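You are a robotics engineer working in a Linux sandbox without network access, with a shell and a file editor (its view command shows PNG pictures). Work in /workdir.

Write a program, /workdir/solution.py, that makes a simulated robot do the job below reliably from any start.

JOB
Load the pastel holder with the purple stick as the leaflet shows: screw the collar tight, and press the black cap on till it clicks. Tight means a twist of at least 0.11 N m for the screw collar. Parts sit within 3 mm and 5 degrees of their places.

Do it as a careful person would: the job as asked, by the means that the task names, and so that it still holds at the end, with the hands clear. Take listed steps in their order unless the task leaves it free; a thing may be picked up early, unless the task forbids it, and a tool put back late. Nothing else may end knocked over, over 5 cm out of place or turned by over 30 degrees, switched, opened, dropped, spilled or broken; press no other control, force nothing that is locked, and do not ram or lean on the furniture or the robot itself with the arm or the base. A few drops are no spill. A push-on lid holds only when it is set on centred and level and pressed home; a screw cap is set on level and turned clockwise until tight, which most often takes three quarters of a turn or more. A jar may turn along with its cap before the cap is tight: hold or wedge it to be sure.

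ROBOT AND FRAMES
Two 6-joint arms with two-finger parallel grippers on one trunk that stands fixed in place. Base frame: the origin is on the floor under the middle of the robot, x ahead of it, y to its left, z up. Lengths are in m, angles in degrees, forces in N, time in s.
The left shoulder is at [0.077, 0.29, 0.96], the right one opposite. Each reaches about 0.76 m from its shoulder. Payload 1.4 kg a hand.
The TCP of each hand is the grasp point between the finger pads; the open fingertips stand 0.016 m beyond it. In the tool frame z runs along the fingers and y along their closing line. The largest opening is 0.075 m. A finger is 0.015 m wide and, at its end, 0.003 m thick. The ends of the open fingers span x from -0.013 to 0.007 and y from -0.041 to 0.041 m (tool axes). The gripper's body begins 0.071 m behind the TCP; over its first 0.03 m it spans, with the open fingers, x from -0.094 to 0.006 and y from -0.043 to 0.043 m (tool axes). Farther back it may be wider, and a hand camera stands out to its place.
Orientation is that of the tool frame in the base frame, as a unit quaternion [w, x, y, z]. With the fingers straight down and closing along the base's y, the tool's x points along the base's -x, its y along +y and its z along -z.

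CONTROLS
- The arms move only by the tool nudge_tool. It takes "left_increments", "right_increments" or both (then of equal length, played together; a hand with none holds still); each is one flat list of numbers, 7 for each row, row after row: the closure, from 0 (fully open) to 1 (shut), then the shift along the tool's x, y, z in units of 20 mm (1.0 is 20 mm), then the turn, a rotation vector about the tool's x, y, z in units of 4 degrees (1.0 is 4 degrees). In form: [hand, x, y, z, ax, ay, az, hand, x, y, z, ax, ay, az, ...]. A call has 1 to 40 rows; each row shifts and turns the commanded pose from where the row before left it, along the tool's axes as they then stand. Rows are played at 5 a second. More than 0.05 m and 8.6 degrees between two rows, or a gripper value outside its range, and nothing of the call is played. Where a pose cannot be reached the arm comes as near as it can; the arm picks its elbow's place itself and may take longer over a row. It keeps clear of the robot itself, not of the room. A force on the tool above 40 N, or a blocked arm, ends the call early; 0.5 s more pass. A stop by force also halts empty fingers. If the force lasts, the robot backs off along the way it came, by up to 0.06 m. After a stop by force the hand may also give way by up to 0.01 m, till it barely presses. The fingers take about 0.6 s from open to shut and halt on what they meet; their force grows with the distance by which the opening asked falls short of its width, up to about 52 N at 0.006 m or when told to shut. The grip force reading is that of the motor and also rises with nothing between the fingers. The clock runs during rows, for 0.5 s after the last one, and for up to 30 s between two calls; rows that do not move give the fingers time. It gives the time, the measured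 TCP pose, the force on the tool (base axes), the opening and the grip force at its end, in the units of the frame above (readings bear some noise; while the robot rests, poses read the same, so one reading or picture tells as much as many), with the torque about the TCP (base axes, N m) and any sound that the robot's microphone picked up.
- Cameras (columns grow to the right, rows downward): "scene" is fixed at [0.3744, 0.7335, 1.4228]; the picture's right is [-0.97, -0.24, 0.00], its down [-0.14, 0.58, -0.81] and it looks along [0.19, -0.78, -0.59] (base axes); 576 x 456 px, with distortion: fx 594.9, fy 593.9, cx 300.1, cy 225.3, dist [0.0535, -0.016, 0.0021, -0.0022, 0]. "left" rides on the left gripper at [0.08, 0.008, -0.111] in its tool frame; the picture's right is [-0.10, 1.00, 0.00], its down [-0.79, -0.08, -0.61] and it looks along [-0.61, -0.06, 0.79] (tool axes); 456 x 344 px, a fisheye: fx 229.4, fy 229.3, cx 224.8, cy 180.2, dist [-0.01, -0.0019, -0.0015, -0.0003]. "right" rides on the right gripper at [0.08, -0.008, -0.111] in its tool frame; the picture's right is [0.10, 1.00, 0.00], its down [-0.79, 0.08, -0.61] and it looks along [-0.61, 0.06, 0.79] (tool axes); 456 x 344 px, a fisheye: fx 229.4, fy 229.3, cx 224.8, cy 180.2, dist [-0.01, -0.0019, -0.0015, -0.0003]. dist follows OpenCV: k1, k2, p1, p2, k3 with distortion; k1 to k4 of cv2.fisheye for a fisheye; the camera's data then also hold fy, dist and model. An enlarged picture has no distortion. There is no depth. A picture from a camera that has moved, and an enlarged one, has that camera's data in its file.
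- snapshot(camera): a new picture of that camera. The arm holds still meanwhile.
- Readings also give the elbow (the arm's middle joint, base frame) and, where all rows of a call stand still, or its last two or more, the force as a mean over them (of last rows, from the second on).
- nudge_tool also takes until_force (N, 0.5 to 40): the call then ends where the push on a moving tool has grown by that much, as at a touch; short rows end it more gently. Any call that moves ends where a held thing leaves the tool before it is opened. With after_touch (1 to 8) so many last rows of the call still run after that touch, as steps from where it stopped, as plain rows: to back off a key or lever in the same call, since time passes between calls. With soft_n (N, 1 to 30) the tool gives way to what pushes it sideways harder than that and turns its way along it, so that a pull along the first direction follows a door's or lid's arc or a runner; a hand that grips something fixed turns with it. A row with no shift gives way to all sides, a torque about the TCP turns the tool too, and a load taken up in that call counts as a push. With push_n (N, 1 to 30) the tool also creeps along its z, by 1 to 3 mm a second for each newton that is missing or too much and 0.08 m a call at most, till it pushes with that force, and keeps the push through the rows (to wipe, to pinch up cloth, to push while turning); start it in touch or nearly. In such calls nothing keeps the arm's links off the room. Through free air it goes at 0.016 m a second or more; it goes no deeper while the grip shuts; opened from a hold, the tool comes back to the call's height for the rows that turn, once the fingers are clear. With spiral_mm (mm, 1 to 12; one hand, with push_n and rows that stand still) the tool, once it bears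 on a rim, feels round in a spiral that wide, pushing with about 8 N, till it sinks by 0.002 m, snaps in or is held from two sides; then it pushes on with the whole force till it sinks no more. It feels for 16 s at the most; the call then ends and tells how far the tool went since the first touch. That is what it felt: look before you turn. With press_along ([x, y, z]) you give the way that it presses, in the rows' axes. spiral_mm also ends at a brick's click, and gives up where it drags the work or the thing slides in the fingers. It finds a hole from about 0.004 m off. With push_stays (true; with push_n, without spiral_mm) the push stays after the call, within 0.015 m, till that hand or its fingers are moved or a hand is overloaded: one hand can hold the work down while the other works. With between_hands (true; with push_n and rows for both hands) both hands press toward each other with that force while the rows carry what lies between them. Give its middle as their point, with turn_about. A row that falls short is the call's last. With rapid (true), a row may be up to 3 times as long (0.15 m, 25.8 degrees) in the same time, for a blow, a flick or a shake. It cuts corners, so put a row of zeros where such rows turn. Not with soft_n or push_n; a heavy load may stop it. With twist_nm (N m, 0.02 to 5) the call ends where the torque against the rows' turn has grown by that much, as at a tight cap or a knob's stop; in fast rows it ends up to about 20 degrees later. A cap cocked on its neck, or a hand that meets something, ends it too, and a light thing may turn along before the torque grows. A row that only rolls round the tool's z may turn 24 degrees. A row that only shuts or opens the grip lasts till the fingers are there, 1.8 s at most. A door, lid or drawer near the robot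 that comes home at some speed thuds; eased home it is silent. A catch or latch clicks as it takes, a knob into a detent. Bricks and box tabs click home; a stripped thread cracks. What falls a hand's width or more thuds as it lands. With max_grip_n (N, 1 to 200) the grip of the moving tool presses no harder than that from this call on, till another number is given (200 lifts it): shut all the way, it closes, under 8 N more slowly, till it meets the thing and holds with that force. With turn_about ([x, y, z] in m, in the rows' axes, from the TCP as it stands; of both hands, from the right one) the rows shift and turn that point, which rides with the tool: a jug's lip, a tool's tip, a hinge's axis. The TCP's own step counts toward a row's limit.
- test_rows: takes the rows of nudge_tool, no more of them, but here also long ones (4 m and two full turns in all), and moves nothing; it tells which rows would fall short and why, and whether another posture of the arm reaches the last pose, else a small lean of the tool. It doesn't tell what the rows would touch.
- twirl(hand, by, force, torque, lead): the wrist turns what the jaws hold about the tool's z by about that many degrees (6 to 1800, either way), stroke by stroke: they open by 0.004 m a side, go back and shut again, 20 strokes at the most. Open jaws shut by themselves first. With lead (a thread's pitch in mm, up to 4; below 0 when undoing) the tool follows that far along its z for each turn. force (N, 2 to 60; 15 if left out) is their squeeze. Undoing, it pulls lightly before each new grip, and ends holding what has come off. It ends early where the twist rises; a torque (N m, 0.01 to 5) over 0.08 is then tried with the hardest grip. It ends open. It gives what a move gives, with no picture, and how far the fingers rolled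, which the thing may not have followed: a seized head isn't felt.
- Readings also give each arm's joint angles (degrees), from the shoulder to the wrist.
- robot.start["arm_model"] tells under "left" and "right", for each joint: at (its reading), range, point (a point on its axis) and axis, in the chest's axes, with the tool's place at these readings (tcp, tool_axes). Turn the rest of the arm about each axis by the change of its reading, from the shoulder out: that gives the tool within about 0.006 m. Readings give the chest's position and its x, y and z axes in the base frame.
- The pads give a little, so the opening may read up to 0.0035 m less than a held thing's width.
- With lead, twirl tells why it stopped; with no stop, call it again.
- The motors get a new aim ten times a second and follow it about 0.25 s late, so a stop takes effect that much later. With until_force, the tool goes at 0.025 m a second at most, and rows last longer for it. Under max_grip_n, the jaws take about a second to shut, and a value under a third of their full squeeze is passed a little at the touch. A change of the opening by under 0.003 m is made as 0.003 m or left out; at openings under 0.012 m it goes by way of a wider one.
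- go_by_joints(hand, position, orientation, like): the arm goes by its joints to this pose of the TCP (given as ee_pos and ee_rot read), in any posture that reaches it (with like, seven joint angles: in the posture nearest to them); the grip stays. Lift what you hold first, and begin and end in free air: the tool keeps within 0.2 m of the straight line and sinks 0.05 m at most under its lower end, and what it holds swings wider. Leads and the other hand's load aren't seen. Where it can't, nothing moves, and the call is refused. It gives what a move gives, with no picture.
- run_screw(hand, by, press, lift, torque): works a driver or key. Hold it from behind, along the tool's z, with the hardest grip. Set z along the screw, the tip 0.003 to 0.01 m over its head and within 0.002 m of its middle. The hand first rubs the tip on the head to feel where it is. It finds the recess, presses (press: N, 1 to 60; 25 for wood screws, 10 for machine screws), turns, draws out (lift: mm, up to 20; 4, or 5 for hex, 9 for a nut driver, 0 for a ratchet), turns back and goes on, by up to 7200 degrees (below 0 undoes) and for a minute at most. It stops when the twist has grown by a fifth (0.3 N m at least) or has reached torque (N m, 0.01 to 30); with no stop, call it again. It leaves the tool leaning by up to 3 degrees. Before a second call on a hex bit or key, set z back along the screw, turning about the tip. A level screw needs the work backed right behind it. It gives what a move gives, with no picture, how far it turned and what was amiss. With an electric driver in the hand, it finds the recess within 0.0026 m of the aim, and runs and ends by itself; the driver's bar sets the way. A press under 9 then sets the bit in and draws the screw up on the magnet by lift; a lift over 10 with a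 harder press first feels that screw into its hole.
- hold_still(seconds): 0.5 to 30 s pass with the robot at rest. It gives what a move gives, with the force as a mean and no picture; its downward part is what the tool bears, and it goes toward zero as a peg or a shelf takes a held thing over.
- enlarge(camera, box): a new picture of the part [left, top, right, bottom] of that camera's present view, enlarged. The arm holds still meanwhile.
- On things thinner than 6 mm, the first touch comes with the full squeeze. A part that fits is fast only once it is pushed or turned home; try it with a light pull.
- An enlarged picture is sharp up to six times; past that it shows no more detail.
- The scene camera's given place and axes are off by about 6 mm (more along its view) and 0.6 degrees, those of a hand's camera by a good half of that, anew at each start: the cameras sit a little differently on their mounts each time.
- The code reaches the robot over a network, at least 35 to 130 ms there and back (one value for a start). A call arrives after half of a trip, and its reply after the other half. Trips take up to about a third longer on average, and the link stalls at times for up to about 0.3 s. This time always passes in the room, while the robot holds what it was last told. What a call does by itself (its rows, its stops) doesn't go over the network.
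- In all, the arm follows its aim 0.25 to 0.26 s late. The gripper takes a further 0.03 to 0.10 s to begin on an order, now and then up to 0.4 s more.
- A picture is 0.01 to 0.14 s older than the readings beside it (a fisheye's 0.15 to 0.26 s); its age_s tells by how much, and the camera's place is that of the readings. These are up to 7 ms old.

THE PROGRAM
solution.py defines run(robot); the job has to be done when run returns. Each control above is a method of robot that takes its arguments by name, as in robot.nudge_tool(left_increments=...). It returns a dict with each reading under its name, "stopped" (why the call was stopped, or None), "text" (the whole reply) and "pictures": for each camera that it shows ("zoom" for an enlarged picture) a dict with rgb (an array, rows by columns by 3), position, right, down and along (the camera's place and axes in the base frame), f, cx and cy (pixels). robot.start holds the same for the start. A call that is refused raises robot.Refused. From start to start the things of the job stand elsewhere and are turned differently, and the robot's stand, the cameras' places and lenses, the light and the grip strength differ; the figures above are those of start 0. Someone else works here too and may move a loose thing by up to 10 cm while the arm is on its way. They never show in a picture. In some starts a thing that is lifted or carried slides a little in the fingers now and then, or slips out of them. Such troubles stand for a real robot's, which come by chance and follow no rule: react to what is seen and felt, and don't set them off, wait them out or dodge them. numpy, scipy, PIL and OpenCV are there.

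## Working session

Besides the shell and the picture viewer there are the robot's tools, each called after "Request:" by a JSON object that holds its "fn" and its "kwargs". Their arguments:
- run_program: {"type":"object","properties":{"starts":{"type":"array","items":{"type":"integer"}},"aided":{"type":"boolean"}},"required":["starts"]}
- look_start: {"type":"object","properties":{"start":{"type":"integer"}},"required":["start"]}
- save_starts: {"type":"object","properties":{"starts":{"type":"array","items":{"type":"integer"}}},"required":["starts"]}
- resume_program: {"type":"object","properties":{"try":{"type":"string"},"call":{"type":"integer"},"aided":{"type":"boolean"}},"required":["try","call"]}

Start 0 reads:
t: 0.0
left_ee_pos: [0.3094, 0.1246, 1.007]
left_ee_rot: [0.0, 0.003, 1.0, -0.007]
left_contact_force: [0.2, -0.3, 0.4]
left_ft_torque: [-0.01, -0.02, 0.01]
left_opening: 0.075
left_grasp_force: 0.0
left_joint angles: [30.6, 15.5, 0.0, 80.7, 83.4, 89.3, 30.3]
left_elbow: [0.1378, 0.254, 1.2141]
right_ee_pos: [0.3081, -0.1276, 1.0055]
right_ee_rot: [0.001, -0.008, 1.0, 0.0]
right_contact_force: [-0.1, 0.1, 0.6]
right_ft_torque: [0.0, -0.02, 0.03]
right_opening: 0.075
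right_grasp_force: 0.0
right_joint angles: [30.7, 15.1, 0.0, 81.6, 83.2, 90.1, 29.8]
right_elbow: [0.1363, -0.2549, 1.2148]
chest position: [-0.0, -0.0001, 0.9598]
chest axes: [[1.0, 0.0004, 0.0], [-0.0004, 1.0, 0.0], [0.0, 0.0, 1.0]]
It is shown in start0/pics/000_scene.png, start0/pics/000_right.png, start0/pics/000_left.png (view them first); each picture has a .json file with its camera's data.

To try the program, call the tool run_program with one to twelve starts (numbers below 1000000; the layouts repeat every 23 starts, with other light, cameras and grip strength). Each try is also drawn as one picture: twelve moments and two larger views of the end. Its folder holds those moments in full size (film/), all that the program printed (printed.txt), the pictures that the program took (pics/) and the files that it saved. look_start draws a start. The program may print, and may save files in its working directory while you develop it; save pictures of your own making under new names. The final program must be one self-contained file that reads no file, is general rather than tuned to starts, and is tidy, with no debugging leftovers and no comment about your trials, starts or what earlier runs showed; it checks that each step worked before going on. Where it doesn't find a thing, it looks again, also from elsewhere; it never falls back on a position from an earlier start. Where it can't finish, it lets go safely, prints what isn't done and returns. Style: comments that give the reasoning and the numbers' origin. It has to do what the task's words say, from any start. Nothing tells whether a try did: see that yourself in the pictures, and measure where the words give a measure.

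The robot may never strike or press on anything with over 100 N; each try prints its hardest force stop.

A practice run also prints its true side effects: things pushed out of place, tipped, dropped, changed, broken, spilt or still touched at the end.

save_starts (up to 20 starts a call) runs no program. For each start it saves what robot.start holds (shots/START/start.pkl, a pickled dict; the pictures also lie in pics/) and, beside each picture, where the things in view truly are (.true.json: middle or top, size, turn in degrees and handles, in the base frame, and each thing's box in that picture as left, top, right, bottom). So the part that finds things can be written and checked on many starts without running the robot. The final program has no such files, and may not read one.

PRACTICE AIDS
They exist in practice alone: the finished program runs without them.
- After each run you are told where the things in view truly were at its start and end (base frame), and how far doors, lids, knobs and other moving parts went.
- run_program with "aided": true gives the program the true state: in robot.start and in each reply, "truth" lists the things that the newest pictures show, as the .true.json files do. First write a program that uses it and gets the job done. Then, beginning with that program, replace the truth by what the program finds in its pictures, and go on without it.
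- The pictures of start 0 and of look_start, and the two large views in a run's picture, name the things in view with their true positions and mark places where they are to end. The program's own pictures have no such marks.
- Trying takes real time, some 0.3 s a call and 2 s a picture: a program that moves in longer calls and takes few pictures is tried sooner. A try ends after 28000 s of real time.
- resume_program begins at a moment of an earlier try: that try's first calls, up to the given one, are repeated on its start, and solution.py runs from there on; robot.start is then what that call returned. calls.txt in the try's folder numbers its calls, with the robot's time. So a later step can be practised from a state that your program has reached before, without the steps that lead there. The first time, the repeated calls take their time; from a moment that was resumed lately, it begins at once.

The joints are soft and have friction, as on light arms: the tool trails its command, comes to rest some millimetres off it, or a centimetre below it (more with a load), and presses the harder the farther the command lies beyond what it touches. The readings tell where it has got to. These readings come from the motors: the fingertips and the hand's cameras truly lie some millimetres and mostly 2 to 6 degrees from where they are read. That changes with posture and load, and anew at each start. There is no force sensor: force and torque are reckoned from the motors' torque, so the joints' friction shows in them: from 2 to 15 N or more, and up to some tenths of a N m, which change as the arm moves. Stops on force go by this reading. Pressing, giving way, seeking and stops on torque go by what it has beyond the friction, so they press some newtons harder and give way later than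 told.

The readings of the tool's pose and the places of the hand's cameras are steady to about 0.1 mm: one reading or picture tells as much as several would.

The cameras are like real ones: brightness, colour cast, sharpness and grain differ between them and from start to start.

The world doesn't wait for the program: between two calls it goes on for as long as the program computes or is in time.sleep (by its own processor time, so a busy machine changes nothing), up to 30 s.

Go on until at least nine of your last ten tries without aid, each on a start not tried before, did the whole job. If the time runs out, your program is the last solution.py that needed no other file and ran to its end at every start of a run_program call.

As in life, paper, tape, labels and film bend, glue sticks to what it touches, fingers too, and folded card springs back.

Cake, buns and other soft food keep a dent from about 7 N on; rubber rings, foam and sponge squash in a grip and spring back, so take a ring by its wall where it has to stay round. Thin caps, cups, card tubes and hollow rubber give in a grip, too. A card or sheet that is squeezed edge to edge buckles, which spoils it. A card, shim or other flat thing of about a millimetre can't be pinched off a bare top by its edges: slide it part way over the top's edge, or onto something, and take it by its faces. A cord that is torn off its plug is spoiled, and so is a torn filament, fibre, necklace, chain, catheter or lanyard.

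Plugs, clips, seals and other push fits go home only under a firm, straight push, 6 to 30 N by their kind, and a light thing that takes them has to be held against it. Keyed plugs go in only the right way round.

```bash
cd /workdir; ls -laR . | head -50; cat start0/pics/*.json; nproc; free -g; python3 -V; pip list 2>/dev/null
```

```text
.:
total 16
drwxr-xr-x  4 agent agent 4096 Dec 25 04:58 .
drwxr-xr-x 22 root  root  4096 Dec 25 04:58 ..
drwxr-xr-x  2 agent agent 4096 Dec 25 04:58 pics
drwxr-xr-x  3 agent agent 4096 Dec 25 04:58 start0

./pics:
total 8
drwxr-xr-x 2 agent agent 4096 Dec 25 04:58 .
drwxr-xr-x 4 agent agent 4096 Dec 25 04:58 ..

./start0:
total 12
drwxr-xr-x 3 agent agent 4096 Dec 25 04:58 .
drwxr-xr-x 4 agent agent 4096 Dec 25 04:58 ..
drwxr-xr-x 2 agent agent 4096 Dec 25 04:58 pics

./start0/pics:
total 920
drwxr-xr-x 2 agent agent   4096 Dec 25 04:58 .
drwxr-xr-x 3 agent agent   4096 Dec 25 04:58 ..
-rw-r--r-- 1 agent agent    276 Jan  1  1970 000_left.json
-rw-r--r-- 1 agent agent 218849 Jan  1  1970 000_left.png
-rw-r--r-- 1 agent agent    276 Jan  1  1970 000_right.json
-rw-r--r-- 1 agent agent 259715 Jan  1  1970 000_right.png
-rw-r--r-- 1 agent agent    276 Jan  1  1970 000_scene.json
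-rw-r--r-- 1 agent agent 434429 Jan  1  1970 000_scene.png
{"position": [0.2289, 0.1333, 1.117], "right": [0.1023, 0.9947, -0.0123], "down": [0.7852, -0.0732, 0.6149], "along": [0.6107, -0.0726, -0.7885], "f": 229.4, "cx": 224.8, "cy": 180.2, "fy": 229.3, "dist": [-0.01, -0.0019, -0.0015, -0.0003], "model": "fisheye", "age_s": 0.194}{"position": [0.2278, -0.1373, 1.1158], "right": [-0.1129, 0.9936, 0.0003], "down": [0.7829, 0.0889, 0.6158], "along": [0.6118, 0.0698, -0.7879], "f": 229.4, "cx": 224.8, "cy": 180.2, "fy": 229.3, "dist": [-0.01, -0.0019, -0.0015, -0.0003], "model": "fisheye", "age_s": 0.187}{"position": [0.3744, 0.7335, 1.4228], "right": [-0.9711, -0.2388, 0.0], "down": [-0.1416, 0.5757, -0.8053], "along": [0.1923, -0.782, -0.5929], "f": 594.9, "cx": 300.1, "cy": 225.3, "fy": 593.9, "dist": [0.0535, -0.016, 0.0021, -0.0022, 0], "model": "radial", "age_s": 0.024}2
               total        used        free      shared  buff/cache   available
Mem:               3           0           3           0           0           3
Swap:              0           0           0
Python 3.13.15
```

View /workdir/start0/pics/000_scene.png

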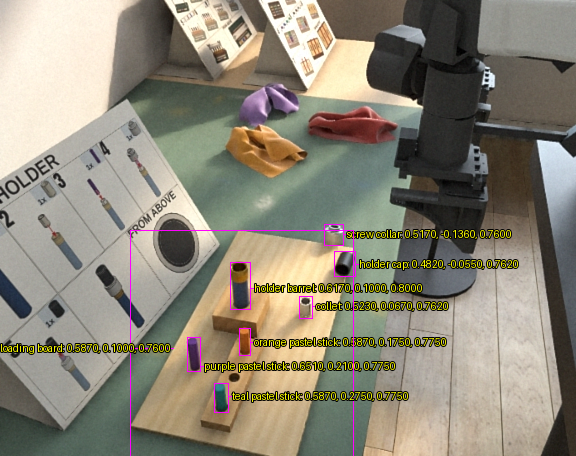

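View /workdir/start0/pics/000_right.png

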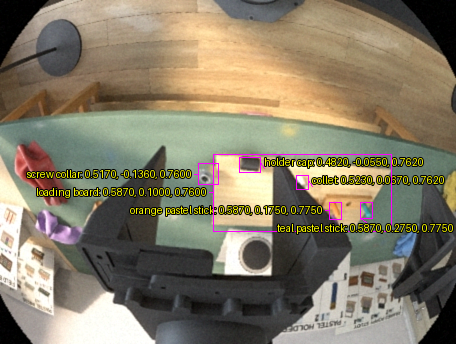

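View /workdir/start0/pics/000_left.png

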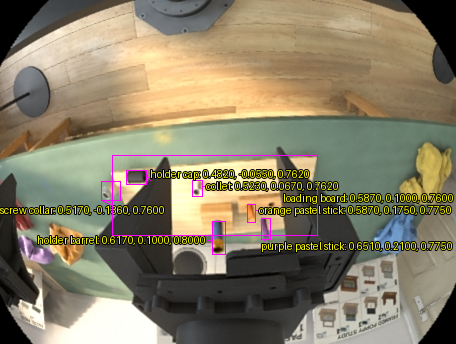

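Request:
{"fn": "save_starts", "kwargs": {"starts": [0,1,2,3,4,5,6,7,8,9,10,11]}}

```text
shots/0: start.pkl, pics/000_scene.true.json, pics/000_right.true.json, pics/000_left.true.json
shots/1: start.pkl, pics/000_scene.true.json, pics/000_right.true.json, pics/000_left.true.json
shots/2: start.pkl, pics/000_scene.true.json, pics/000_right.true.json, pics/000_left.true.json
shots/3: start.pkl, pics/000_scene.true.json, pics/000_right.true.json, pics/000_left.true.json
shots/4: start.pkl, pics/000_scene.true.json, pics/000_right.true.json, pics/000_left.true.json
shots/5: start.pkl, pics/000_scene.true.json, pics/000_right.true.json, pics/000_left.true.json
shots/6: start.pkl, pics/000_scene.true.json, pics/000_right.true.json, pics/000_left.true.json
shots/7: start.pkl, pics/000_scene.true.json, pics/000_right.true.json, pics/000_left.true.json
shots/8: start.pkl, pics/000_scene.true.json, pics/000_right.true.json, pics/000_left.true.json
shots/9: start.pkl, pics/000_scene.true.json, pics/000_right.true.json, pics/000_left.true.json
shots/10: start.pkl, pics/000_scene.true.json, pics/000_right.true.json, pics/000_left.true.json
shots/11: start.pkl, pics/000_scene.true.json, pics/000_right.true.json, pics/000_left.true.json
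```

Request:
{"fn": "look_start", "kwargs": {"start": 1}}

```text
t: 0.0
left_ee_pos: [0.292, 0.1629, 1.0056]
left_ee_rot: [0.002, 0.005, 1.0, 0.002]
left_contact_force: [-0.3, 0.9, 0.1]
left_ft_torque: [0.0, 0.01, 0.0]
left_opening: 0.075
left_grasp_force: 0.1
left_joint angles: [26.7, 8.1, 0.0, 90.1, 81.7, 90.3, 26.1]
left_elbow: [0.1108, 0.2738, 1.2209]
right_ee_pos: [0.2799, -0.4347, 1.003]
right_ee_rot: [-0.003, 0.004, 1.0, 0.001]
right_contact_force: [-0.1, -0.8, -0.4]
right_ft_torque: [0.04, -0.01, 0.0]
right_opening: 0.075
right_grasp_force: 0.1
right_joint angles: [-27.1, 5.8, 0.0, 93.3, 81.3, 90.1, -26.6]
right_elbow: [0.1022, -0.321, 1.2231]
chest position: [-0.0002, -0.0001, 0.96]
chest axes: [[1.0, 0.0004, 0.0], [-0.0004, 1.0, 0.0], [0.0, 0.0, 1.0]]
pictures: runs/002_start1/pics/000_scene.png, runs/002_start1/pics/000_right.png, runs/002_start1/pics/000_left.png
```

```bash
cd /workdir; ls -R shots/0; cat shots/0/pics/000_scene.true.json; echo; python3 -c "
import pickle,pprint
s=pickle.load(open('shots/0/start.pkl','rb'))
for k,v in s.items():
    if k=='pictures':
        for c,p in v.items():
            print(c,{a:(b if a!='rgb' else b.shape) for a,b in p.items()})
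    else:
        print(k,':'); pprint.pprint(v,width=200)
"; python3 -c "
import numpy,scipy,cv2,PIL; print(numpy.__version__,scipy.__version__,cv2.__version__,PIL.__version__)
import matplotlib"
```

```text
shots/0:
pics
start.pkl

shots/0/pics:
000_left.json
000_left.png
000_left.true.json
000_right.json
000_right.png
000_right.true.json
000_scene.json
000_scene.png
000_scene.true.json
{"time_s": 0.0, "things": [{"name": "collet", "centre": [0.523, 0.067, 0.762], "size": [0.02, 0.02, 0.028], "yaw": -34.0, "tilt": 0, "foot_top_z": [0.748, 0.776], "box": [299, 296, 312, 318]}, {"name": "purple pastel stick", "centre": [0.651, 0.21, 0.775], "size": [0.014, 0.014, 0.055], "yaw": -68.0, "tilt": 0, "foot_top_z": [0.748, 0.803], "box": [187, 337, 200, 371]}, {"name": "screw collar", "centre": [0.517, -0.136, 0.76], "size": [0.034, 0.034, 0.031], "yaw": -56.0, "tilt": 16, "foot_top_z": [0.738, 0.781], "box": [324, 224, 343, 245]}, {"name": "holder cap", "centre": [0.482, -0.055, 0.762], "size": [0.028, 0.028, 0.036], "yaw": -81.0, "tilt": 90, "foot_top_z": [0.748, 0.776], "box": [334, 251, 355, 276]}, {"name": "orange pastel stick", "centre": [0.587, 0.175, 0.775], "size": [0.014, 0.014, 0.055], "yaw": -90.0, "tilt": 0, "foot_top_z": [0.748, 0.803], "box": [239, 328, 250, 355]}, {"name": "holder barrel", "centre": [0.617, 0.1, 0.8], "size": [0.026, 0.026, 0.105], "yaw": -90.0, "tilt": 0, "foot_top_z": [0.748, 0.853], "box": [230, 262, 250, 309]}, {"name": "loading board", "centre": [0.587, 0.1, 0.76], "size": [0.44, 0.22, 0.04], "yaw": -90.0, "tilt": 0, "foot_top_z": [0.74, 0.78], "box": [130, 230, 353, 463]}, {"name": "teal pastel stick", "centre": [0.587, 0.275, 0.775], "size": [0.014, 0.014, 0.055], "yaw": -90.0, "tilt": 0, "foot_top_z": [0.748, 0.803], "box": [214, 383,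 228, 412]}]}
stopped :
None
text :
('t: 0.0\n'
 'left_ee_pos: [0.3094, 0.1246, 1.007]\n'
 'left_ee_rot: [0.0, 0.003, 1.0, -0.007]\n'
 'left_contact_force: [0.2, -0.3, 0.4]\n'
 'left_ft_torque: [-0.01, -0.02, 0.01]\n'
 'left_opening: 0.075\n'
 'left_grasp_force: 0.0\n'
 'left_joint angles: [30.6, 15.5, 0.0, 80.7, 83.4, 89.3, 30.3]\n'
 'left_elbow: [0.1378, 0.254, 1.2141]\n'
 'right_ee_pos: [0.3081, -0.1276, 1.0055]\n'
 'right_ee_rot: [0.001, -0.008, 1.0, 0.0]\n'
 'right_contact_force: [-0.1, 0.1, 0.6]\n'
 'right_ft_torque: [0.0, -0.02, 0.03]\n'
 'right_opening: 0.075\n'
 'right_grasp_force: 0.0\n'
 'right_joint angles: [30.7, 15.1, 0.0, 81.6, 83.2, 90.1, 29.8]\n'
 'right_elbow: [0.1363, -0.2549, 1.2148]\n'
 'chest position: [-0.0, -0.0001, 0.9598]\n'
 'chest axes: [[1.0, 0.0004, 0.0], [-0.0004, 1.0, 0.0], [0.0, 0.0, 1.0]]')
t :
0.0
left_ee_pos :
[0.3094, 0.1246, 1.007]
left_ee_rot :
[0.0, 0.003, 1.0, -0.007]
left_contact_force :
[0.2, -0.3, 0.4]
left_ft_torque :
[-0.01, -0.02, 0.01]
left_opening :
0.075
left_grasp_force :
0.0
left_joint angles :
[30.6, 15.5, 0.0, 80.7, 83.4, 89.3, 30.3]
left_elbow :
[0.1378, 0.254, 1.2141]
right_ee_pos :
[0.3081, -0.1276, 1.0055]
right_ee_rot :
[0.001, -0.008, 1.0, 0.0]
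right_contact_force :
[-0.1, 0.1, 0.6]
right_ft_torque :
[0.0, -0.02, 0.03]
right_opening :
0.075
right_grasp_force :
0.0
right_joint angles :
[30.7, 15.1, 0.0, 81.6, 83.2, 90.1, 29.8]
right_elbow :
[0.1363, -0.2549, 1.2148]
chest position :
[-0.0, -0.0001, 0.9598]
chest axes :
[[1.0, 0.0004, 0.0], [-0.0004, 1.0, 0.0], [0.0, 0.0, 1.0]]
scene {'position': array([0.3744, 0.7335, 1.4228]), 'right': array([-0.9711, -0.2388,  0.    ]), 'down': array([-0.1416,  0.5757, -0.8053]), 'along': array([ 0.1923, -0.782 , -0.5929]), 'f': 594.9, 'cx': 300.1, 'cy': 225.3, 'fy': 593.9, 'dist': array([ 0.0535, -0.016 ,  0.0021, -0.0022,  0.    ]), 'model': 'radial', 'age_s': 0.024, 'rgb': (456, 576, 3)}
right {'position': array([ 0.2278, -0.1373,  1.1158]), 'right': array([-1.129e-01,  9.936e-01,  3.000e-04]), 'down': array([0.7829, 0.0889, 0.6158]), 'along': array([ 0.6118,  0.0698, -0.7879]), 'f': 229.4, 'cx': 224.8, 'cy': 180.2, 'fy': 229.3, 'dist': array([-0.01  , -0.0019, -0.0015, -0.0003]), 'model': 'fisheye', 'age_s': 0.187, 'rgb': (344, 456, 3)}
left {'position': array([0.2289, 0.1333, 1.117 ]), 'right': array([ 0.1023,  0.9947, -0.0123]), 'down': array([ 0.7852, -0.0732,  0.6149]), 'along': array([ 0.6107, -0.0726, -0.7885]), 'f': 229.4, 'cx': 224.8, 'cy': 180.2, 'fy': 229.3, 'dist': array([-0.01  , -0.0019, -0.0015, -0.0003]), 'model': 'fisheye', 'age_s': 0.194, 'rgb': (344, 456, 3)}
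arm_model :
{'left': {'at': [30.6, 15.48, 0.0, 80.72, 83.39, 89.32, 30.31],
          'axis': [[0.0, 0.0, -1.0], [0.509, 0.8608, 0.0], [0.0, 0.0, 0.0], [0.509, 0.8608, 0.0], [0.509, 0.8608, 0.0], [0.8607, -0.509, 0.0072], [-0.0002, 0.0139, 0.9999]],
          'point': [[0.06, 0.3, -0.0409], [0.0772, 0.2898, 0.0], [0.0772, 0.2898, 0.0], [0.1379, 0.2539, 0.2544], [0.3531, 0.1267, 0.2876], [0.3876, 0.1063, 0.2139], [0.3536, 0.1259, 0.1783]],
          'range': [[-148.0, 173.0], [-88.0, 118.0], [0.0, 0.0], [2.0, 175.0], [-88.0, 88.0], [2.0, 178.0], [-118.0, 118.0]],
          'slides': [False, False, False, False, False, False, False],
          'tcp': [0.3096, 0.1243, 0.0473],
          'tool_axes': [[-1.0, 0.0051, -0.0002], [0.0051, 0.9999, -0.0138], [0.0002, -0.0139, -0.9999]]},
 'right': {'at': [30.69, 15.07, 0.0, 81.63, 83.21, 90.1, 29.83],
           'axis': [[0.0, 0.0, 1.0], [-0.5104, 0.86, 0.0], [0.0, 0.0, 0.0], [-0.5104, 0.86, 0.0], [-0.5104, 0.86, 0.0], [-0.86, -0.5104, -0.0018], [0.0024, -0.0006, -1.0]],
           'point': [[0.06, -0.3, -0.0409], [0.0772, -0.2898, 0.0], [0.0772, -0.2898, 0.0], [0.1362, -0.2548, 0.2549], [0.3515, -0.127, 0.286], [0.3856, -0.1068, 0.212], [0.3517, -0.127, 0.1767]],
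           'range': [[-148.0, 173.0], [-88.0, 118.0], [0.0, 0.0], [2.0, 175.0], [-88.0, 88.0], [2.0, 178.0], [-118.0, 118.0]],
           'slides': [False, False, False, False, False, False, False],
           'tcp': [0.308, -0.1277, 0.0456],
           'tool_axes': [[-0.9999, -0.015, -0.0024], [-0.015, 0.9999, -0.0006], [0.0024, -0.0006, -1.0]]}}
2.3.5 1.16.1 4.12.0 12.3.0Traceback (most recent call last):
  File "<string>", line 3, in <module>
    import matplotlib
ModuleNotFoundError: No module named 'matplotlib'
```

Request:
{"fn": "save_starts", "kwargs": {"starts": [12,13,14,15,16,17,18,19,20,21,22]}}

```text
shots/12: start.pkl, pics/000_scene.true.json, pics/000_right.true.json, pics/000_left.true.json
shots/13: start.pkl, pics/000_scene.true.json, pics/000_right.true.json, pics/000_left.true.json
shots/14: start.pkl, pics/000_scene.true.json, pics/000_right.true.json, pics/000_left.true.json
shots/15: start.pkl, pics/000_scene.true.json, pics/000_right.true.json, pics/000_left.true.json
shots/16: start.pkl, pics/000_scene.true.json, pics/000_right.true.json, pics/000_left.true.json
shots/17: start.pkl, pics/000_scene.true.json, pics/000_right.true.json, pics/000_left.true.json
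shots/18: start.pkl, pics/000_scene.true.json, pics/000_right.true.json, pics/000_left.true.json
shots/19: start.pkl, pics/000_scene.true.json, pics/000_right.true.json, pics/000_left.true.json
shots/20: start.pkl, pics/000_scene.true.json, pics/000_right.true.json, pics/000_left.true.json
shots/21: start.pkl, pics/000_scene.true.json, pics/000_right.true.json, pics/000_left.true.json
shots/22: start.pkl, pics/000_scene.true.json, pics/000_right.true.json, pics/000_left.true.json
```

```bash
cd /workdir; mkdir -p dev/out; cat > dev/list.py <<'E'
import json,pickle,numpy as np
for s in range(23):
    th={}
    for c in ('scene','left','right'):
        for t in json.load(open(f'shots/{s}/pics/000_{c}.true.json'))['things']:
            th.setdefault(t['name'],t)
    st=pickle.load(open(f'shots/{s}/start.pkl','rb'))
    print('START',s,'scene',st['pictures']['scene']['position'],st['pictures']['scene']['along'],'L',st['left_ee_pos'],'R',st['right_ee_pos'])
    for n in sorted(th):
        t=th[n]
        print('   %-22s'%n,t['centre'],t['size'],t['yaw'],t['tilt'],t['foot_top_z'], {k:v for k,v in t.items() if k not in('name','centre','size','yaw','tilt','foot_top_z','box')} or '')
E
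python3 dev/list.py
```

```text
START 0 scene [0.3744 0.7335 1.4228] [ 0.1923 -0.782  -0.5929] L [0.3094, 0.1246, 1.007] R [0.3081, -0.1276, 1.0055]
   collet                 [0.523, 0.067, 0.762] [0.02, 0.02, 0.028] -34.0 0 [0.748, 0.776] 
   holder barrel          [0.617, 0.1, 0.8] [0.026, 0.026, 0.105] -90.0 0 [0.748, 0.853] 
   holder cap             [0.482, -0.055, 0.762] [0.028, 0.028, 0.036] -81.0 90 [0.748, 0.776] 
   loading board          [0.587, 0.1, 0.76] [0.44, 0.22, 0.04] -90.0 0 [0.74, 0.78] 
   orange pastel stick    [0.587, 0.175, 0.775] [0.014, 0.014, 0.055] -90.0 0 [0.748, 0.803] 
   purple pastel stick    [0.651, 0.21, 0.775] [0.014, 0.014, 0.055] -68.0 0 [0.748, 0.803] 
   screw collar           [0.517, -0.136, 0.76] [0.034, 0.034, 0.031] -56.0 16 [0.738, 0.781] 
   teal pastel stick      [0.587, 0.275, 0.775] [0.014, 0.014, 0.055] -90.0 0 [0.748, 0.803] 
START 1 scene [ 0.1627 -0.2494  1.7674] [ 0.246   0.3106 -0.9182] L [0.292, 0.1629, 1.0056] R [0.2799, -0.4347, 1.003]
   collet                 [0.39, -0.039, 0.762] [0.02, 0.02, 0.028] 70.0 0 [0.748, 0.776] 
   holder barrel          [0.467, 0.1, 0.8] [0.026, 0.026, 0.105] -90.0 0 [0.748, 0.853] 
   holder cap             [0.42, -0.149, 0.754] [0.028, 0.028, 0.036] -132.0 90 [0.74, 0.768] 
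   loading board          [0.437, 0.1, 0.76] [0.44, 0.22, 0.04] -90.0 0 [0.74, 0.78] Traceback (most recent call last):
  File "/workdir/dev/list.py", line 11, in <module>
    print('   %-22s'%n,t['centre'],t['size'],t['yaw'],t['tilt'],t['foot_top_z'], {k:v for k,v in t.items() if k not in('name','centre','size','yaw','tilt','foot_top_z','box')} or '')
                                   ~^^^^^^^^
KeyError: 'size'
```

```bash
cd /workdir; cat > dev/mont.py <<'E'
import pickle,numpy as np,cv2
for k,rng in enumerate([range(0,6),range(6,12),range(12,18),range(18,23)]):
    ims=[]
    for s in rng:
        im=pickle.load(open(f'shots/{s}/start.pkl','rb'))['pictures']['scene']['rgb'][:,:,::-1].copy()
        cv2.putText(im,str(s),(5,20),0,0.7,(0,0,255),2)
        ims.append(im)
    while len(ims)<6: ims.append(ims[0]*0)
    cv2.imwrite(f'dev/out/m{k}.png',np.vstack([np.hstack(ims[:3]),np.hstack(ims[3:])]))
E
python3 dev/mont.py
```

```text
(no output)
```

```bash
cd /workdir; cat > dev/list.py <<'E'
import json,pickle,numpy as np
for s in range(23):
    th={}
    for c in ('scene','left','right'):
        for t in json.load(open(f'shots/{s}/pics/000_{c}.true.json'))['things']:
            th.setdefault(t['name'],t)
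    st=pickle.load(open(f'shots/{s}/start.pkl','rb'))
    print('START',s,'scene',st['pictures']['scene']['position'],st['pictures']['scene']['along'],'L',st['left_ee_pos'],'R',st['right_ee_pos'])
    for n in sorted(th):
        t=th[n]
        print('   %-14s'%n[:14],*[t.get(k) for k in ('centre','yaw','tilt','foot_top_z')], t.get('size') if 'board' in n or s<2 else '', {k:v for k,v in t.items() if k not in('name','centre','size','yaw','tilt','foot_top_z','box')} or '')
E
python3 dev/list.py
```

```text
START 0 scene [0.3744 0.7335 1.4228] [ 0.1923 -0.782  -0.5929] L [0.3094, 0.1246, 1.007] R [0.3081, -0.1276, 1.0055]
   collet         [0.523, 0.067, 0.762] -34.0 0 [0.748, 0.776] [0.02, 0.02, 0.028] 
   holder barrel  [0.617, 0.1, 0.8] -90.0 0 [0.748, 0.853] [0.026, 0.026, 0.105] 
   holder cap     [0.482, -0.055, 0.762] -81.0 90 [0.748, 0.776] [0.028, 0.028, 0.036] 
   loading board  [0.587, 0.1, 0.76] -90.0 0 [0.74, 0.78] [0.44, 0.22, 0.04] 
   orange pastel  [0.587, 0.175, 0.775] -90.0 0 [0.748, 0.803] [0.014, 0.014, 0.055] 
   purple pastel  [0.651, 0.21, 0.775] -68.0 0 [0.748, 0.803] [0.014, 0.014, 0.055] 
   screw collar   [0.517, -0.136, 0.76] -56.0 16 [0.738, 0.781] [0.034, 0.034, 0.031] 
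   teal pastel st [0.587, 0.275, 0.775] -90.0 0 [0.748, 0.803] [0.014, 0.014, 0.055] 
START 1 scene [ 0.1627 -0.2494  1.7674] [ 0.246   0.3106 -0.9182] L [0.292, 0.1629, 1.0056] R [0.2799, -0.4347, 1.003]
   collet         [0.39, -0.039, 0.762] 70.0 0 [0.748, 0.776] [0.02, 0.02, 0.028] 
   holder barrel  [0.467, 0.1, 0.8] -90.0 0 [0.748, 0.853] [0.026, 0.026, 0.105] 
   holder cap     [0.42, -0.149, 0.754] -132.0 90 [0.74, 0.768] [0.028, 0.028, 0.036] 
   loading board  [0.437, 0.1, 0.76] -90.0 0 [0.74, 0.78] [0.44, 0.22, 0.04] 
   orange duster  [0.599, -0.439, 0.755] None None None None {'corners': [[0.485, -0.433, 0.752], [0.63, -0.522, 0.762], [0.681, -0.423, 0.749], [0.543, -0.328, 0.741]], 'top_z': 0.788, 'own_corners': [[0.618, -0.413, 0.741], [0.629, -0.497, 0.741], [0.558, -0.39, 0.741], [0.543, -0.328, 0.741]], 'lies_open': 0.35}
   orange pastel  [0.437, 0.175, 0.775] -90.0 0 [0.748, 0.803] [0.014, 0.014, 0.055] 
   purple pastel  [0.488, 0.288, 0.775] 94.0 0 [0.748, 0.803] [0.014, 0.014, 0.055] 
   red duster     [0.419, -0.603, 0.754] None None None None {'corners': [[0.298, -0.573, 0.741], [0.358, -0.694, 0.741], [0.498, -0.656, 0.741], [0.512, -0.55, 0.748]], 'top_z': 0.783, 'own_corners': [[0.502, -0.542, 0.741], [0.498, -0.656, 0.741], [0.428, -0.717, 0.741], [0.298, -0.573, 0.741]], 'lies_open': 0.42}
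   screw collar   [0.344, 0.058, 0.763] 62.0 0 [0.748, 0.779] [0.034, 0.034, 0.031] 
   teal pastel st [0.437, 0.275, 0.775] -90.0 0 [0.748, 0.803] [0.014, 0.014, 0.055] 
START 2 scene [ 0.4184 -0.7281  1.4335] [ 0.0305  0.7621 -0.6467] L [0.3061, 0.3038, 1.0019] R [0.2827, -0.2765, 1.0052]
   collet         [0.44, -0.296, 0.754] 147.0 0 [0.74, 0.768]  
   holder barrel  [0.517, -0.05, 0.8] -90.0 0 [0.748, 0.853]  
   holder cap     [0.508, -0.259, 0.762] 49.0 90 [0.748, 0.776]  
   loading board  [0.487, -0.05, 0.76] -90.0 0 [0.74, 0.78] [0.44, 0.22, 0.04] 
   orange pastel  [0.487, 0.025, 0.775] -90.0 0 [0.748, 0.803]  
   purple pastel  [0.449, 0.109, 0.775] 121.0 0 [0.748, 0.803]  
   screw collar   [0.415, -0.187, 0.763] -74.0 0 [0.748, 0.779]  
   teal pastel st [0.487, 0.125, 0.775] -90.0 0 [0.748, 0.803]  
   yellow paintin [0.472, 0.585, 0.764] None None None  {'corners': [[0.357, 0.504, 0.742], [0.503, 0.472, 0.745], [0.566, 0.663, 0.747], [0.368, 0.657, 0.749]], 'top_z': 0.81, 'own_corners': [[0.447, 0.612, 0.741], [0.434, 0.564, 0.742], [0.496, 0.494, 0.741], [0.377, 0.663, 0.743]], 'lies_open': 0.25, 'neck': [0.474, 0.626, 0.741]}
START 3 scene [0.0767 0.6549 1.337 ] [ 0.4598 -0.7384 -0.4933] L [0.2579, 0.089, 1.0062] R [0.2526, -0.0969, 1.006]
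   collet         [0.475, -0.028, 0.762] -131.0 0 [0.748, 0.776]  
   holder barrel  [0.517, 0.05, 0.8] -90.0 0 [0.748, 0.853]  
   holder cap     [0.567, -0.114, 0.762] -97.0 90 [0.748, 0.776]  
   loading board  [0.487, 0.05, 0.76] -90.0 0 [0.74, 0.78] [0.44, 0.22, 0.04] 
   orange pastel  [0.487, 0.125, 0.775] -90.0 0 [0.748, 0.803]  
   purple pastel  [0.391, 0.175, 0.775] 81.0 0 [0.748, 0.803]  
   screw collar   [0.483, -0.09, 0.763] 124.0 0 [0.748, 0.779]  
   teal pastel st [0.487, 0.225, 0.775] -90.0 0 [0.748, 0.803]  
START 4 scene [0.3169 0.5868 1.4644] [ 0.1339 -0.6986 -0.7029] L [0.3046, 0.1382, 1.0056] R [0.2764, -0.4404, 1.0033]
   collet         [0.467, 0.023, 0.762] 132.0 0 [0.748, 0.776]  
   holder barrel  [0.517, 0.05, 0.8] -90.0 0 [0.748, 0.853]  
   holder cap     [0.393, -0.01, 0.762] 42.0 90 [0.748, 0.776]  
   loading board  [0.487, 0.05, 0.76] -90.0 0 [0.74, 0.78] [0.44, 0.22, 0.04] 
   orange pastel  [0.487, 0.125, 0.775] -90.0 0 [0.748, 0.803]  
   purple pastel  [0.437, 0.2, 0.775] -143.0 0 [0.748, 0.803]  
   red duster     [0.469, -0.653, 0.754] None None None  {'corners': [[0.348, -0.623, 0.741], [0.408, -0.744, 0.741], [0.548, -0.706, 0.741], [0.562, -0.601, 0.748]], 'top_z': 0.783, 'own_corners': [[0.552, -0.592, 0.741], [0.548, -0.706, 0.741], [0.478, -0.767, 0.741], [0.348, -0.623, 0.741]], 'lies_open': 0.42}
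   screw collar   [0.624, -0.03, 0.756] -91.0 90 [0.732, 0.78]  
   teal pastel st [0.487, 0.225, 0.775] -90.0 0 [0.748, 0.803]  
START 5 scene [ 0.2437 -0.4734  1.5408] [ 0.3092  0.5621 -0.7671] L [0.2637, 0.063, 1.0069] R [0.307, -0.126, 1.0057]
   collet         [0.406, -0.128, 0.762] -86.0 0 [0.748, 0.776]  
   holder barrel  [0.517, 0.0, 0.8] -90.0 0 [0.748, 0.853]  
   holder cap     [0.439, -0.082, 0.762] 34.0 90 [0.748, 0.776]  
   loading board  [0.487, 0.0, 0.76] -90.0 0 [0.74, 0.78] [0.44, 0.22, 0.04] 
   orange pastel  [0.487, 0.075, 0.775] -90.0 0 [0.748, 0.803]  
   purple pastel  [0.537, 0.09, 0.775] -108.0 0 [0.748, 0.803]  
   screw collar   [0.538, -0.064, 0.763] 100.0 0 [0.748, 0.779]  
   teal pastel st [0.487, 0.175, 0.775] -90.0 0 [0.748, 0.803]  
START 6 scene [ 0.1401 -1.0466  1.5535] [ 0.2811  0.7968 -0.5348] L [0.2692, 0.0439, 1.0079] R [0.322, -0.2281, 1.0055]
   collet         [0.448, -0.153, 0.762] 146.0 0 [0.748, 0.776]  
   holder barrel  [0.567, -0.1, 0.8] -90.0 0 [0.748, 0.853]  
   holder cap     [0.495, -0.27, 0.762] -163.0 90 [0.748, 0.776]  
   loading board  [0.537, -0.1, 0.76] -90.0 0 [0.74, 0.78] [0.44, 0.22, 0.04] 
   orange pastel  [0.537, -0.025, 0.775] -90.0 0 [0.748, 0.803]  
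   purple pastel  [0.5, 0.043, 0.775] -117.0 0 [0.748, 0.803]  
   screw collar   [0.525, -0.157, 0.763] -28.0 0 [0.748, 0.779]  
   teal pastel st [0.537, 0.075, 0.775] -90.0 0 [0.748, 0.803]  
START 7 scene [ 0.312  -0.1512  1.7228] [ 0.1381  0.0787 -0.9873] L [0.2689, 0.0458, 1.0082] R [0.3054, -0.2498, 1.0054]
   collet         [0.52, -0.161, 0.762] -56.0 0 [0.748, 0.776]  
   holder barrel  [0.567, -0.1, 0.8] -90.0 0 [0.748, 0.853]  
   holder cap     [0.399, -0.181, 0.754] 176.0 90 [0.737, 0.77]  
   loading board  [0.537, -0.1, 0.76] -90.0 0 [0.74, 0.78] [0.44, 0.22, 0.04] 
   orange pastel  [0.537, -0.025, 0.775] -90.0 0 [0.748, 0.803]  
   purple pastel  [0.447, 0.054, 0.775] 62.0 0 [0.748, 0.803]  
   screw collar   [0.505, -0.11, 0.763] -38.0 0 [0.748, 0.779]  
   teal pastel st [0.537, 0.075, 0.775] -90.0 0 [0.748, 0.803]  
START 8 scene [ 0.3363 -0.6269  1.432 ] [ 0.1368  0.7628 -0.632 ] L [0.2623, 0.069, 1.0071] R [0.3015, -0.1378, 1.0052]
   collet         [0.399, -0.147, 0.75] 90.0 90 [0.736, 0.763]  
   holder barrel  [0.567, 0.0, 0.8] -90.0 0 [0.748, 0.853]  
   holder cap     [0.51, -0.123, 0.762] -27.0 90 [0.748, 0.776]  
   loading board  [0.537, 0.0, 0.76] -90.0 0 [0.74, 0.78] [0.44, 0.22, 0.04] 
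   orange pastel  [0.537, 0.075, 0.775] -90.0 0 [0.748, 0.803]  
   purple pastel  [0.468, 0.147, 0.775] 60.0 0 [0.748, 0.803]  
   screw collar   [0.439, -0.037, 0.763] 8.0 0 [0.748, 0.779]  
   teal pastel st [0.537, 0.175, 0.775] -90.0 0 [0.748, 0.803]  
START 9 scene [ 0.3755 -0.6762  1.4535] [ 0.0902  0.7708 -0.6307] L [0.2567, 0.0848, 1.0067] R [0.2914, -0.1602, 1.0051]
   collet         [0.462, -0.195, 0.75] 1.0 90 [0.737, 0.763]  
   holder barrel  [0.517, 0.05, 0.8] -90.0 0 [0.748, 0.853]  
   holder cap     [0.573, -0.134, 0.762] -43.0 90 [0.748, 0.776]  
   loading board  [0.487, 0.05, 0.76] -90.0 0 [0.74, 0.78] [0.44, 0.22, 0.04] 
   orange pastel  [0.487, 0.125, 0.775] -90.0 0 [0.748, 0.803]  
   purple pastel  [0.421, 0.173, 0.775] 16.0 0 [0.748, 0.803]  
   screw collar   [0.394, -0.042, 0.763] 3.0 0 [0.748, 0.779]  
   teal pastel st [0.487, 0.225, 0.775] -90.0 0 [0.748, 0.803]  
START 10 scene [0.2405 0.4914 1.543 ] [ 0.2539 -0.579  -0.7748] L [0.2543, 0.099, 1.0056] R [0.2538, -0.0971, 1.0061]
   collet         [0.46, -0.165, 0.762] -171.0 0 [0.748, 0.776]  
   holder barrel  [0.517, 0.05, 0.8] -90.0 0 [0.748, 0.853]  
   holder cap     [0.585, -0.097, 0.762] 167.0 90 [0.748, 0.776]  
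   loading board  [0.487, 0.05, 0.76] -90.0 0 [0.74, 0.78] [0.44, 0.22, 0.04] 
   orange pastel  [0.487, 0.125, 0.775] -90.0 0 [0.748, 0.803]  
   purple pastel  [0.413, 0.162, 0.775] -116.0 0 [0.748, 0.803]  
   screw collar   [0.441, 0.011, 0.763] -137.0 0 [0.748, 0.779]  
   teal pastel st [0.487, 0.225, 0.775] -90.0 0 [0.748, 0.803]  
START 11 scene [0.0671 0.3435 2.0629] [ 0.2747 -0.3936 -0.8773] L [0.3065, 0.3039, 1.0028] R [0.3085, -0.2442, 1.0055]
   collet         [0.381, -0.238, 0.762] -153.0 0 [0.748, 0.776]  
   holder barrel  [0.467, -0.1, 0.8] -90.0 0 [0.748, 0.853]  
   holder cap     [0.345, -0.192, 0.762] 120.0 90 [0.748, 0.776]  
   loading board  [0.437, -0.1, 0.76] -90.0 0 [0.74, 0.78] [0.44, 0.22, 0.04] 
   orange pastel  [0.437, -0.025, 0.775] -90.0 0 [0.748, 0.803]  
   purple pastel  [0.529, 0.009, 0.775] -112.0 0 [0.748, 0.803]  
   screw collar   [0.457, -0.308, 0.763] -38.0 0 [0.748, 0.779]  
   teal pastel st [0.437, 0.075, 0.775] -90.0 0 [0.748, 0.803]  
   yellow paintin [0.421, 0.535, 0.764] None None None  {'corners': [[0.307, 0.454, 0.742], [0.453, 0.423, 0.745], [0.515, 0.613, 0.747], [0.317, 0.607, 0.749]], 'top_z': 0.81, 'own_corners': [[0.397, 0.562, 0.741], [0.384, 0.514, 0.742], [0.446, 0.444, 0.741], [0.326, 0.613, 0.743]], 'lies_open': 0.25, 'neck': [0.424, 0.576, 0.741]}
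START 12 scene [-0.0532  0.9     1.5717] [ 0.4583 -0.7021 -0.5449] L [0.2863, 0.1684, 1.0056] R [0.2625, -0.0719, 1.0054]
   collet         [0.583, 0.004, 0.762] -36.0 0 [0.748, 0.776]  
   holder barrel  [0.517, 0.05, 0.8] -90.0 0 [0.748, 0.853]  
   holder cap     [0.434, 0.018, 0.762] -133.0 90 [0.748, 0.776]  
   loading board  [0.487, 0.05, 0.76] -90.0 0 [0.74, 0.78] [0.44, 0.22, 0.04] 
   orange pastel  [0.487, 0.125, 0.775] -90.0 0 [0.748, 0.803]  
   purple pastel  [0.444, 0.212, 0.775] 69.0 0 [0.748, 0.803]  
   screw collar   [0.388, -0.079, 0.763] 125.0 0 [0.748, 0.779]  
   teal pastel st [0.487, 0.225, 0.775] -90.0 0 [0.748, 0.803]  
START 13 scene [ 0.3869 -0.4604  1.5603] [ 0.1166  0.5861 -0.8018] L [0.3033, 0.1405, 1.0072] R [0.3061, -0.1327, 1.0056]
   collet         [0.455, -0.039, 0.762] -80.0 0 [0.748, 0.776]  
   holder barrel  [0.517, 0.1, 0.8] -90.0 0 [0.748, 0.853]  
   holder cap     [0.46, -0.175, 0.754] 62.0 90 [0.739, 0.769]  
   loading board  [0.487, 0.1, 0.76] -90.0 0 [0.74, 0.78] [0.44, 0.22, 0.04] 
   orange pastel  [0.487, 0.175, 0.775] -90.0 0 [0.748, 0.803]  
   purple pastel  [0.564, 0.183, 0.775] 89.0 0 [0.748, 0.803]  
   screw collar   [0.572, -0.063, 0.763] 164.0 0 [0.748, 0.779]  
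   teal pastel st [0.487, 0.275, 0.775] -90.0 0 [0.748, 0.803]  
START 14 scene [-0.047   0.6424  1.2593] [ 0.4756 -0.7647 -0.4348] L [0.2923, 0.162, 1.0049] R [0.3035, -0.1331, 1.0057]
   collet         [0.43, -0.055, 0.762] -12.0 0 [0.748, 0.776]  
   holder barrel  [0.467, 0.05, 0.8] -90.0 0 [0.748, 0.853]  
   holder cap     [0.546, 0.026, 0.762] 149.0 90 [0.748, 0.776]  
   holder leaflet [0.689, 0.06, 0.873] -87.0 0 [0.74, 1.005]  
   loading board  [0.437, 0.05, 0.76] -90.0 0 [0.74, 0.78] [0.44, 0.22, 0.04] 
   orange pastel  [0.437, 0.125, 0.775] -90.0 0 [0.748, 0.803]  
   purple pastel  [0.396, 0.158, 0.775] 178.0 0 [0.748, 0.803]  
   screw collar   [0.332, -0.131, 0.763] 66.0 0 [0.748, 0.779]  
   teal pastel st [0.437, 0.225, 0.775] -90.0 0 [0.748, 0.803]  
START 15 scene [-0.0438  0.4927  1.8259] [ 0.3921 -0.512  -0.7643] L [0.2706, 0.0424, 1.0069] R [0.3143, -0.2394, 1.0054]
   collet         [0.556, -0.129, 0.762] -23.0 0 [0.748, 0.776]  
   holder barrel  [0.517, -0.05, 0.8] -90.0 0 [0.748, 0.853]  
   holder cap     [0.397, -0.244, 0.762] -45.0 90 [0.748, 0.776]  
   loading board  [0.487, -0.05, 0.76] -90.0 0 [0.74, 0.78] [0.44, 0.22, 0.04] 
   orange pastel  [0.487, 0.025, 0.775] -90.0 0 [0.748, 0.803]  
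   purple pastel  [0.416, 0.071, 0.775] 81.0 0 [0.748, 0.803]  
   screw collar   [0.47, -0.3, 0.755] 111.0 0 [0.74, 0.771]  
   teal pastel st [0.487, 0.125, 0.775] -90.0 0 [0.748, 0.803]  
START 16 scene [0.3831 1.0774 1.5754] [ 0.0707 -0.8204 -0.5673] L [0.2822, 0.1781, 1.0056] R [0.2719, -0.4456, 1.0025]
   collet         [0.512, -0.093, 0.762] -23.0 0 [0.748, 0.776]  
   holder barrel  [0.467, 0.1, 0.8] -90.0 0 [0.748, 0.853]  
   holder cap     [0.522, 0.099, 0.762] 100.0 90 [0.742, 0.781]  
   loading board  [0.437, 0.1, 0.76] -90.0 0 [0.74, 0.78] [0.44, 0.22, 0.04] 
   orange duster  [0.599, -0.439, 0.755] None None None  {'corners': [[0.485, -0.433, 0.752], [0.63, -0.522, 0.762], [0.681, -0.423, 0.749], [0.543, -0.328, 0.741]], 'top_z': 0.788, 'own_corners': [[0.618, -0.413, 0.741], [0.629, -0.497, 0.741], [0.558, -0.39, 0.741], [0.543, -0.328, 0.741]], 'lies_open': 0.35}
   orange pastel  [0.437, 0.175, 0.775] -90.0 0 [0.748, 0.803]  
   purple pastel  [0.467, 0.202, 0.775] -96.0 0 [0.748, 0.803]  
   red duster     [0.419, -0.603, 0.754] None None None  {'corners': [[0.298, -0.573, 0.741], [0.358, -0.694, 0.741], [0.498, -0.656, 0.741], [0.512, -0.55, 0.748]], 'top_z': 0.783, 'own_corners': [[0.502, -0.542, 0.741], [0.498, -0.656, 0.741], [0.428, -0.717, 0.741], [0.298, -0.573, 0.741]], 'lies_open': 0.42}
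   screw collar   [0.369, -0.134, 0.76] -141.0 18 [0.738, 0.782]  
   teal pastel st [0.437, 0.275, 0.775] -90.0 0 [0.748, 0.803]  
START 17 scene [ 0.2693 -0.6303  1.449 ] [ 0.1882  0.7252 -0.6623] L [0.2602, 0.0838, 1.0066] R [0.2868, -0.1688, 1.0051]
   collet         [0.576, -0.084, 0.762] -4.0 0 [0.748, 0.776]  
   holder barrel  [0.517, 0.0, 0.8] -90.0 0 [0.748, 0.853]  
   holder cap     [0.433, -0.149, 0.762] -136.0 90 [0.748, 0.776]  
   loading board  [0.487, 0.0, 0.76] -90.0 0 [0.74, 0.78] [0.44, 0.22, 0.04] 
   orange pastel  [0.487, 0.075, 0.775] -90.0 0 [0.748, 0.803]  
   purple pastel  [0.535, 0.207, 0.775] 35.0 0 [0.748, 0.803]  
   screw collar   [0.405, -0.228, 0.761] -43.0 26 [0.737, 0.786]  
   teal pastel st [0.487, 0.175, 0.775] -90.0 0 [0.748, 0.803]  
START 18 scene [0.2812 0.5091 1.4315] [ 0.2292 -0.7383 -0.6344] L [0.2695, 0.0471, 1.0077] R [0.3176, -0.2344, 1.0057]
   collet         [0.466, -0.212, 0.762] 32.0 0 [0.748, 0.776]  
   holder barrel  [0.567, -0.05, 0.8] -90.0 0 [0.748, 0.853]  
   holder cap     [0.517, -0.087, 0.762] 100.0 90 [0.748, 0.776]  
   loading board  [0.537, -0.05, 0.76] -90.0 0 [0.74, 0.78] [0.44, 0.22, 0.04] 
   orange pastel  [0.537, 0.025, 0.775] -90.0 0 [0.748, 0.803]  
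   purple pastel  [0.463, 0.063, 0.775] -141.0 0 [0.748, 0.803]  
   screw collar   [0.525, -0.223, 0.763] 85.0 0 [0.748, 0.779]  
   teal pastel st [0.537, 0.125, 0.775] -90.0 0 [0.748, 0.803]  
START 19 scene [ 0.1788 -0.822   1.7472] [ 0.2498  0.643  -0.7239] L [0.2657, 0.0656, 1.007] R [0.2783, -0.1831, 1.0053]
   collet         [0.486, -0.178, 0.762] 38.0 0 [0.748, 0.776]  
   holder barrel  [0.517, -0.05, 0.8] -90.0 0 [0.748, 0.853]  
   holder cap     [0.484, -0.288, 0.757] -128.0 103 [0.735, 0.779]  
   loading board  [0.487, -0.05, 0.76] -90.0 0 [0.74, 0.78] [0.44, 0.22, 0.04] 
   orange pastel  [0.487, 0.025, 0.775] -90.0 0 [0.748, 0.803]  
   purple pastel  [0.534, 0.15, 0.775] 59.0 0 [0.748, 0.803]  
   screw collar   [0.455, -0.096, 0.763] 101.0 0 [0.748, 0.779]  
   teal pastel st [0.487, 0.125, 0.775] -90.0 0 [0.748, 0.803]  
START 20 scene [ 0.3087 -0.6046  1.6546] [ 0.2308  0.6038 -0.763 ] L [0.2599, 0.0859, 1.0054] R [0.2552, -0.47, 1.0017]
   collet         [0.478, -0.012, 0.762] -74.0 0 [0.748, 0.776]  
   holder barrel  [0.567, 0.0, 0.8] -90.0 0 [0.748, 0.853]  
   holder cap     [0.489, -0.084, 0.762] -40.0 90 [0.748, 0.776]  
   loading board  [0.537, 0.0, 0.76] -90.0 0 [0.74, 0.78] [0.44, 0.22, 0.04] 
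   orange pastel  [0.537, 0.075, 0.775] -90.0 0 [0.748, 0.803]  
   purple pastel  [0.571, 0.211, 0.775] -126.0 0 [0.748, 0.803]  
   red duster     [0.519, -0.703, 0.754] None None None  {'corners': [[0.398, -0.673, 0.741], [0.458, -0.794, 0.741], [0.598, -0.756, 0.741], [0.612, -0.651, 0.748]], 'top_z': 0.783, 'own_corners': [[0.602, -0.642, 0.741], [0.598, -0.756, 0.741], [0.528, -0.817, 0.741], [0.398, -0.673, 0.741]], 'lies_open': 0.42}
   screw collar   [0.556, -0.229, 0.761] 74.0 25 [0.738, 0.784]  
   teal pastel st [0.537, 0.175, 0.775] -90.0 0 [0.748, 0.803]  
START 21 scene [0.3353 0.6634 1.3664] [ 0.147  -0.8239 -0.5473] L [0.3084, 0.1228, 1.0063] R [0.2857, -0.1705, 1.0056]
   collet         [0.553, -0.121, 0.762] -45.0 0 [0.748, 0.776]  
   holder barrel  [0.567, 0.0, 0.8] -90.0 0 [0.748, 0.853]  
   holder cap     [0.407, -0.103, 0.754] 143.0 90 [0.74, 0.768]  
   loading board  [0.537, 0.0, 0.76] -90.0 0 [0.74, 0.78] [0.44, 0.22, 0.04] 
   orange pastel  [0.537, 0.075, 0.775] -90.0 0 [0.748, 0.803]  
   purple pastel  [0.508, 0.164, 0.775] 144.0 0 [0.748, 0.803]  
   screw collar   [0.522, -0.21, 0.763] 84.0 0 [0.748, 0.779]  
   teal pastel st [0.537, 0.175, 0.775] -90.0 0 [0.748, 0.803]  
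START 22 scene [0.2078 0.5544 1.3505] [ 0.2855 -0.7589 -0.5853] L [0.3034, 0.1374, 1.0058] R [0.2745, -0.4443, 1.0037]
   collet         [0.469, 0.0, 0.762] -80.0 0 [0.748, 0.776]  
   holder barrel  [0.517, 0.05, 0.8] -90.0 0 [0.748, 0.853]  
   holder cap     [0.585, -0.072, 0.762] 150.0 90 [0.748, 0.776]  
   loading board  [0.487, 0.05, 0.76] -90.0 0 [0.74, 0.78] [0.44, 0.22, 0.04] 
   orange pastel  [0.487, 0.125, 0.775] -90.0 0 [0.748, 0.803]  
   purple pastel  [0.516, 0.191, 0.775] -108.0 0 [0.748, 0.803]  
   red duster     [0.469, -0.653, 0.754] None None None  {'corners': [[0.348, -0.623, 0.741], [0.408, -0.744, 0.741], [0.549, -0.706, 0.741], [0.562, -0.6, 0.748]], 'top_z': 0.783, 'own_corners': [[0.552, -0.592, 0.741], [0.549, -0.706, 0.741], [0.478, -0.767, 0.741], [0.348, -0.623, 0.741]], 'lies_open': 0.42}
   screw collar   [0.423, 0.03, 0.763] 70.0 0 [0.748, 0.779]  
   teal pastel st [0.487, 0.225, 0.775] -90.0 0 [0.748, 0.803]  
```

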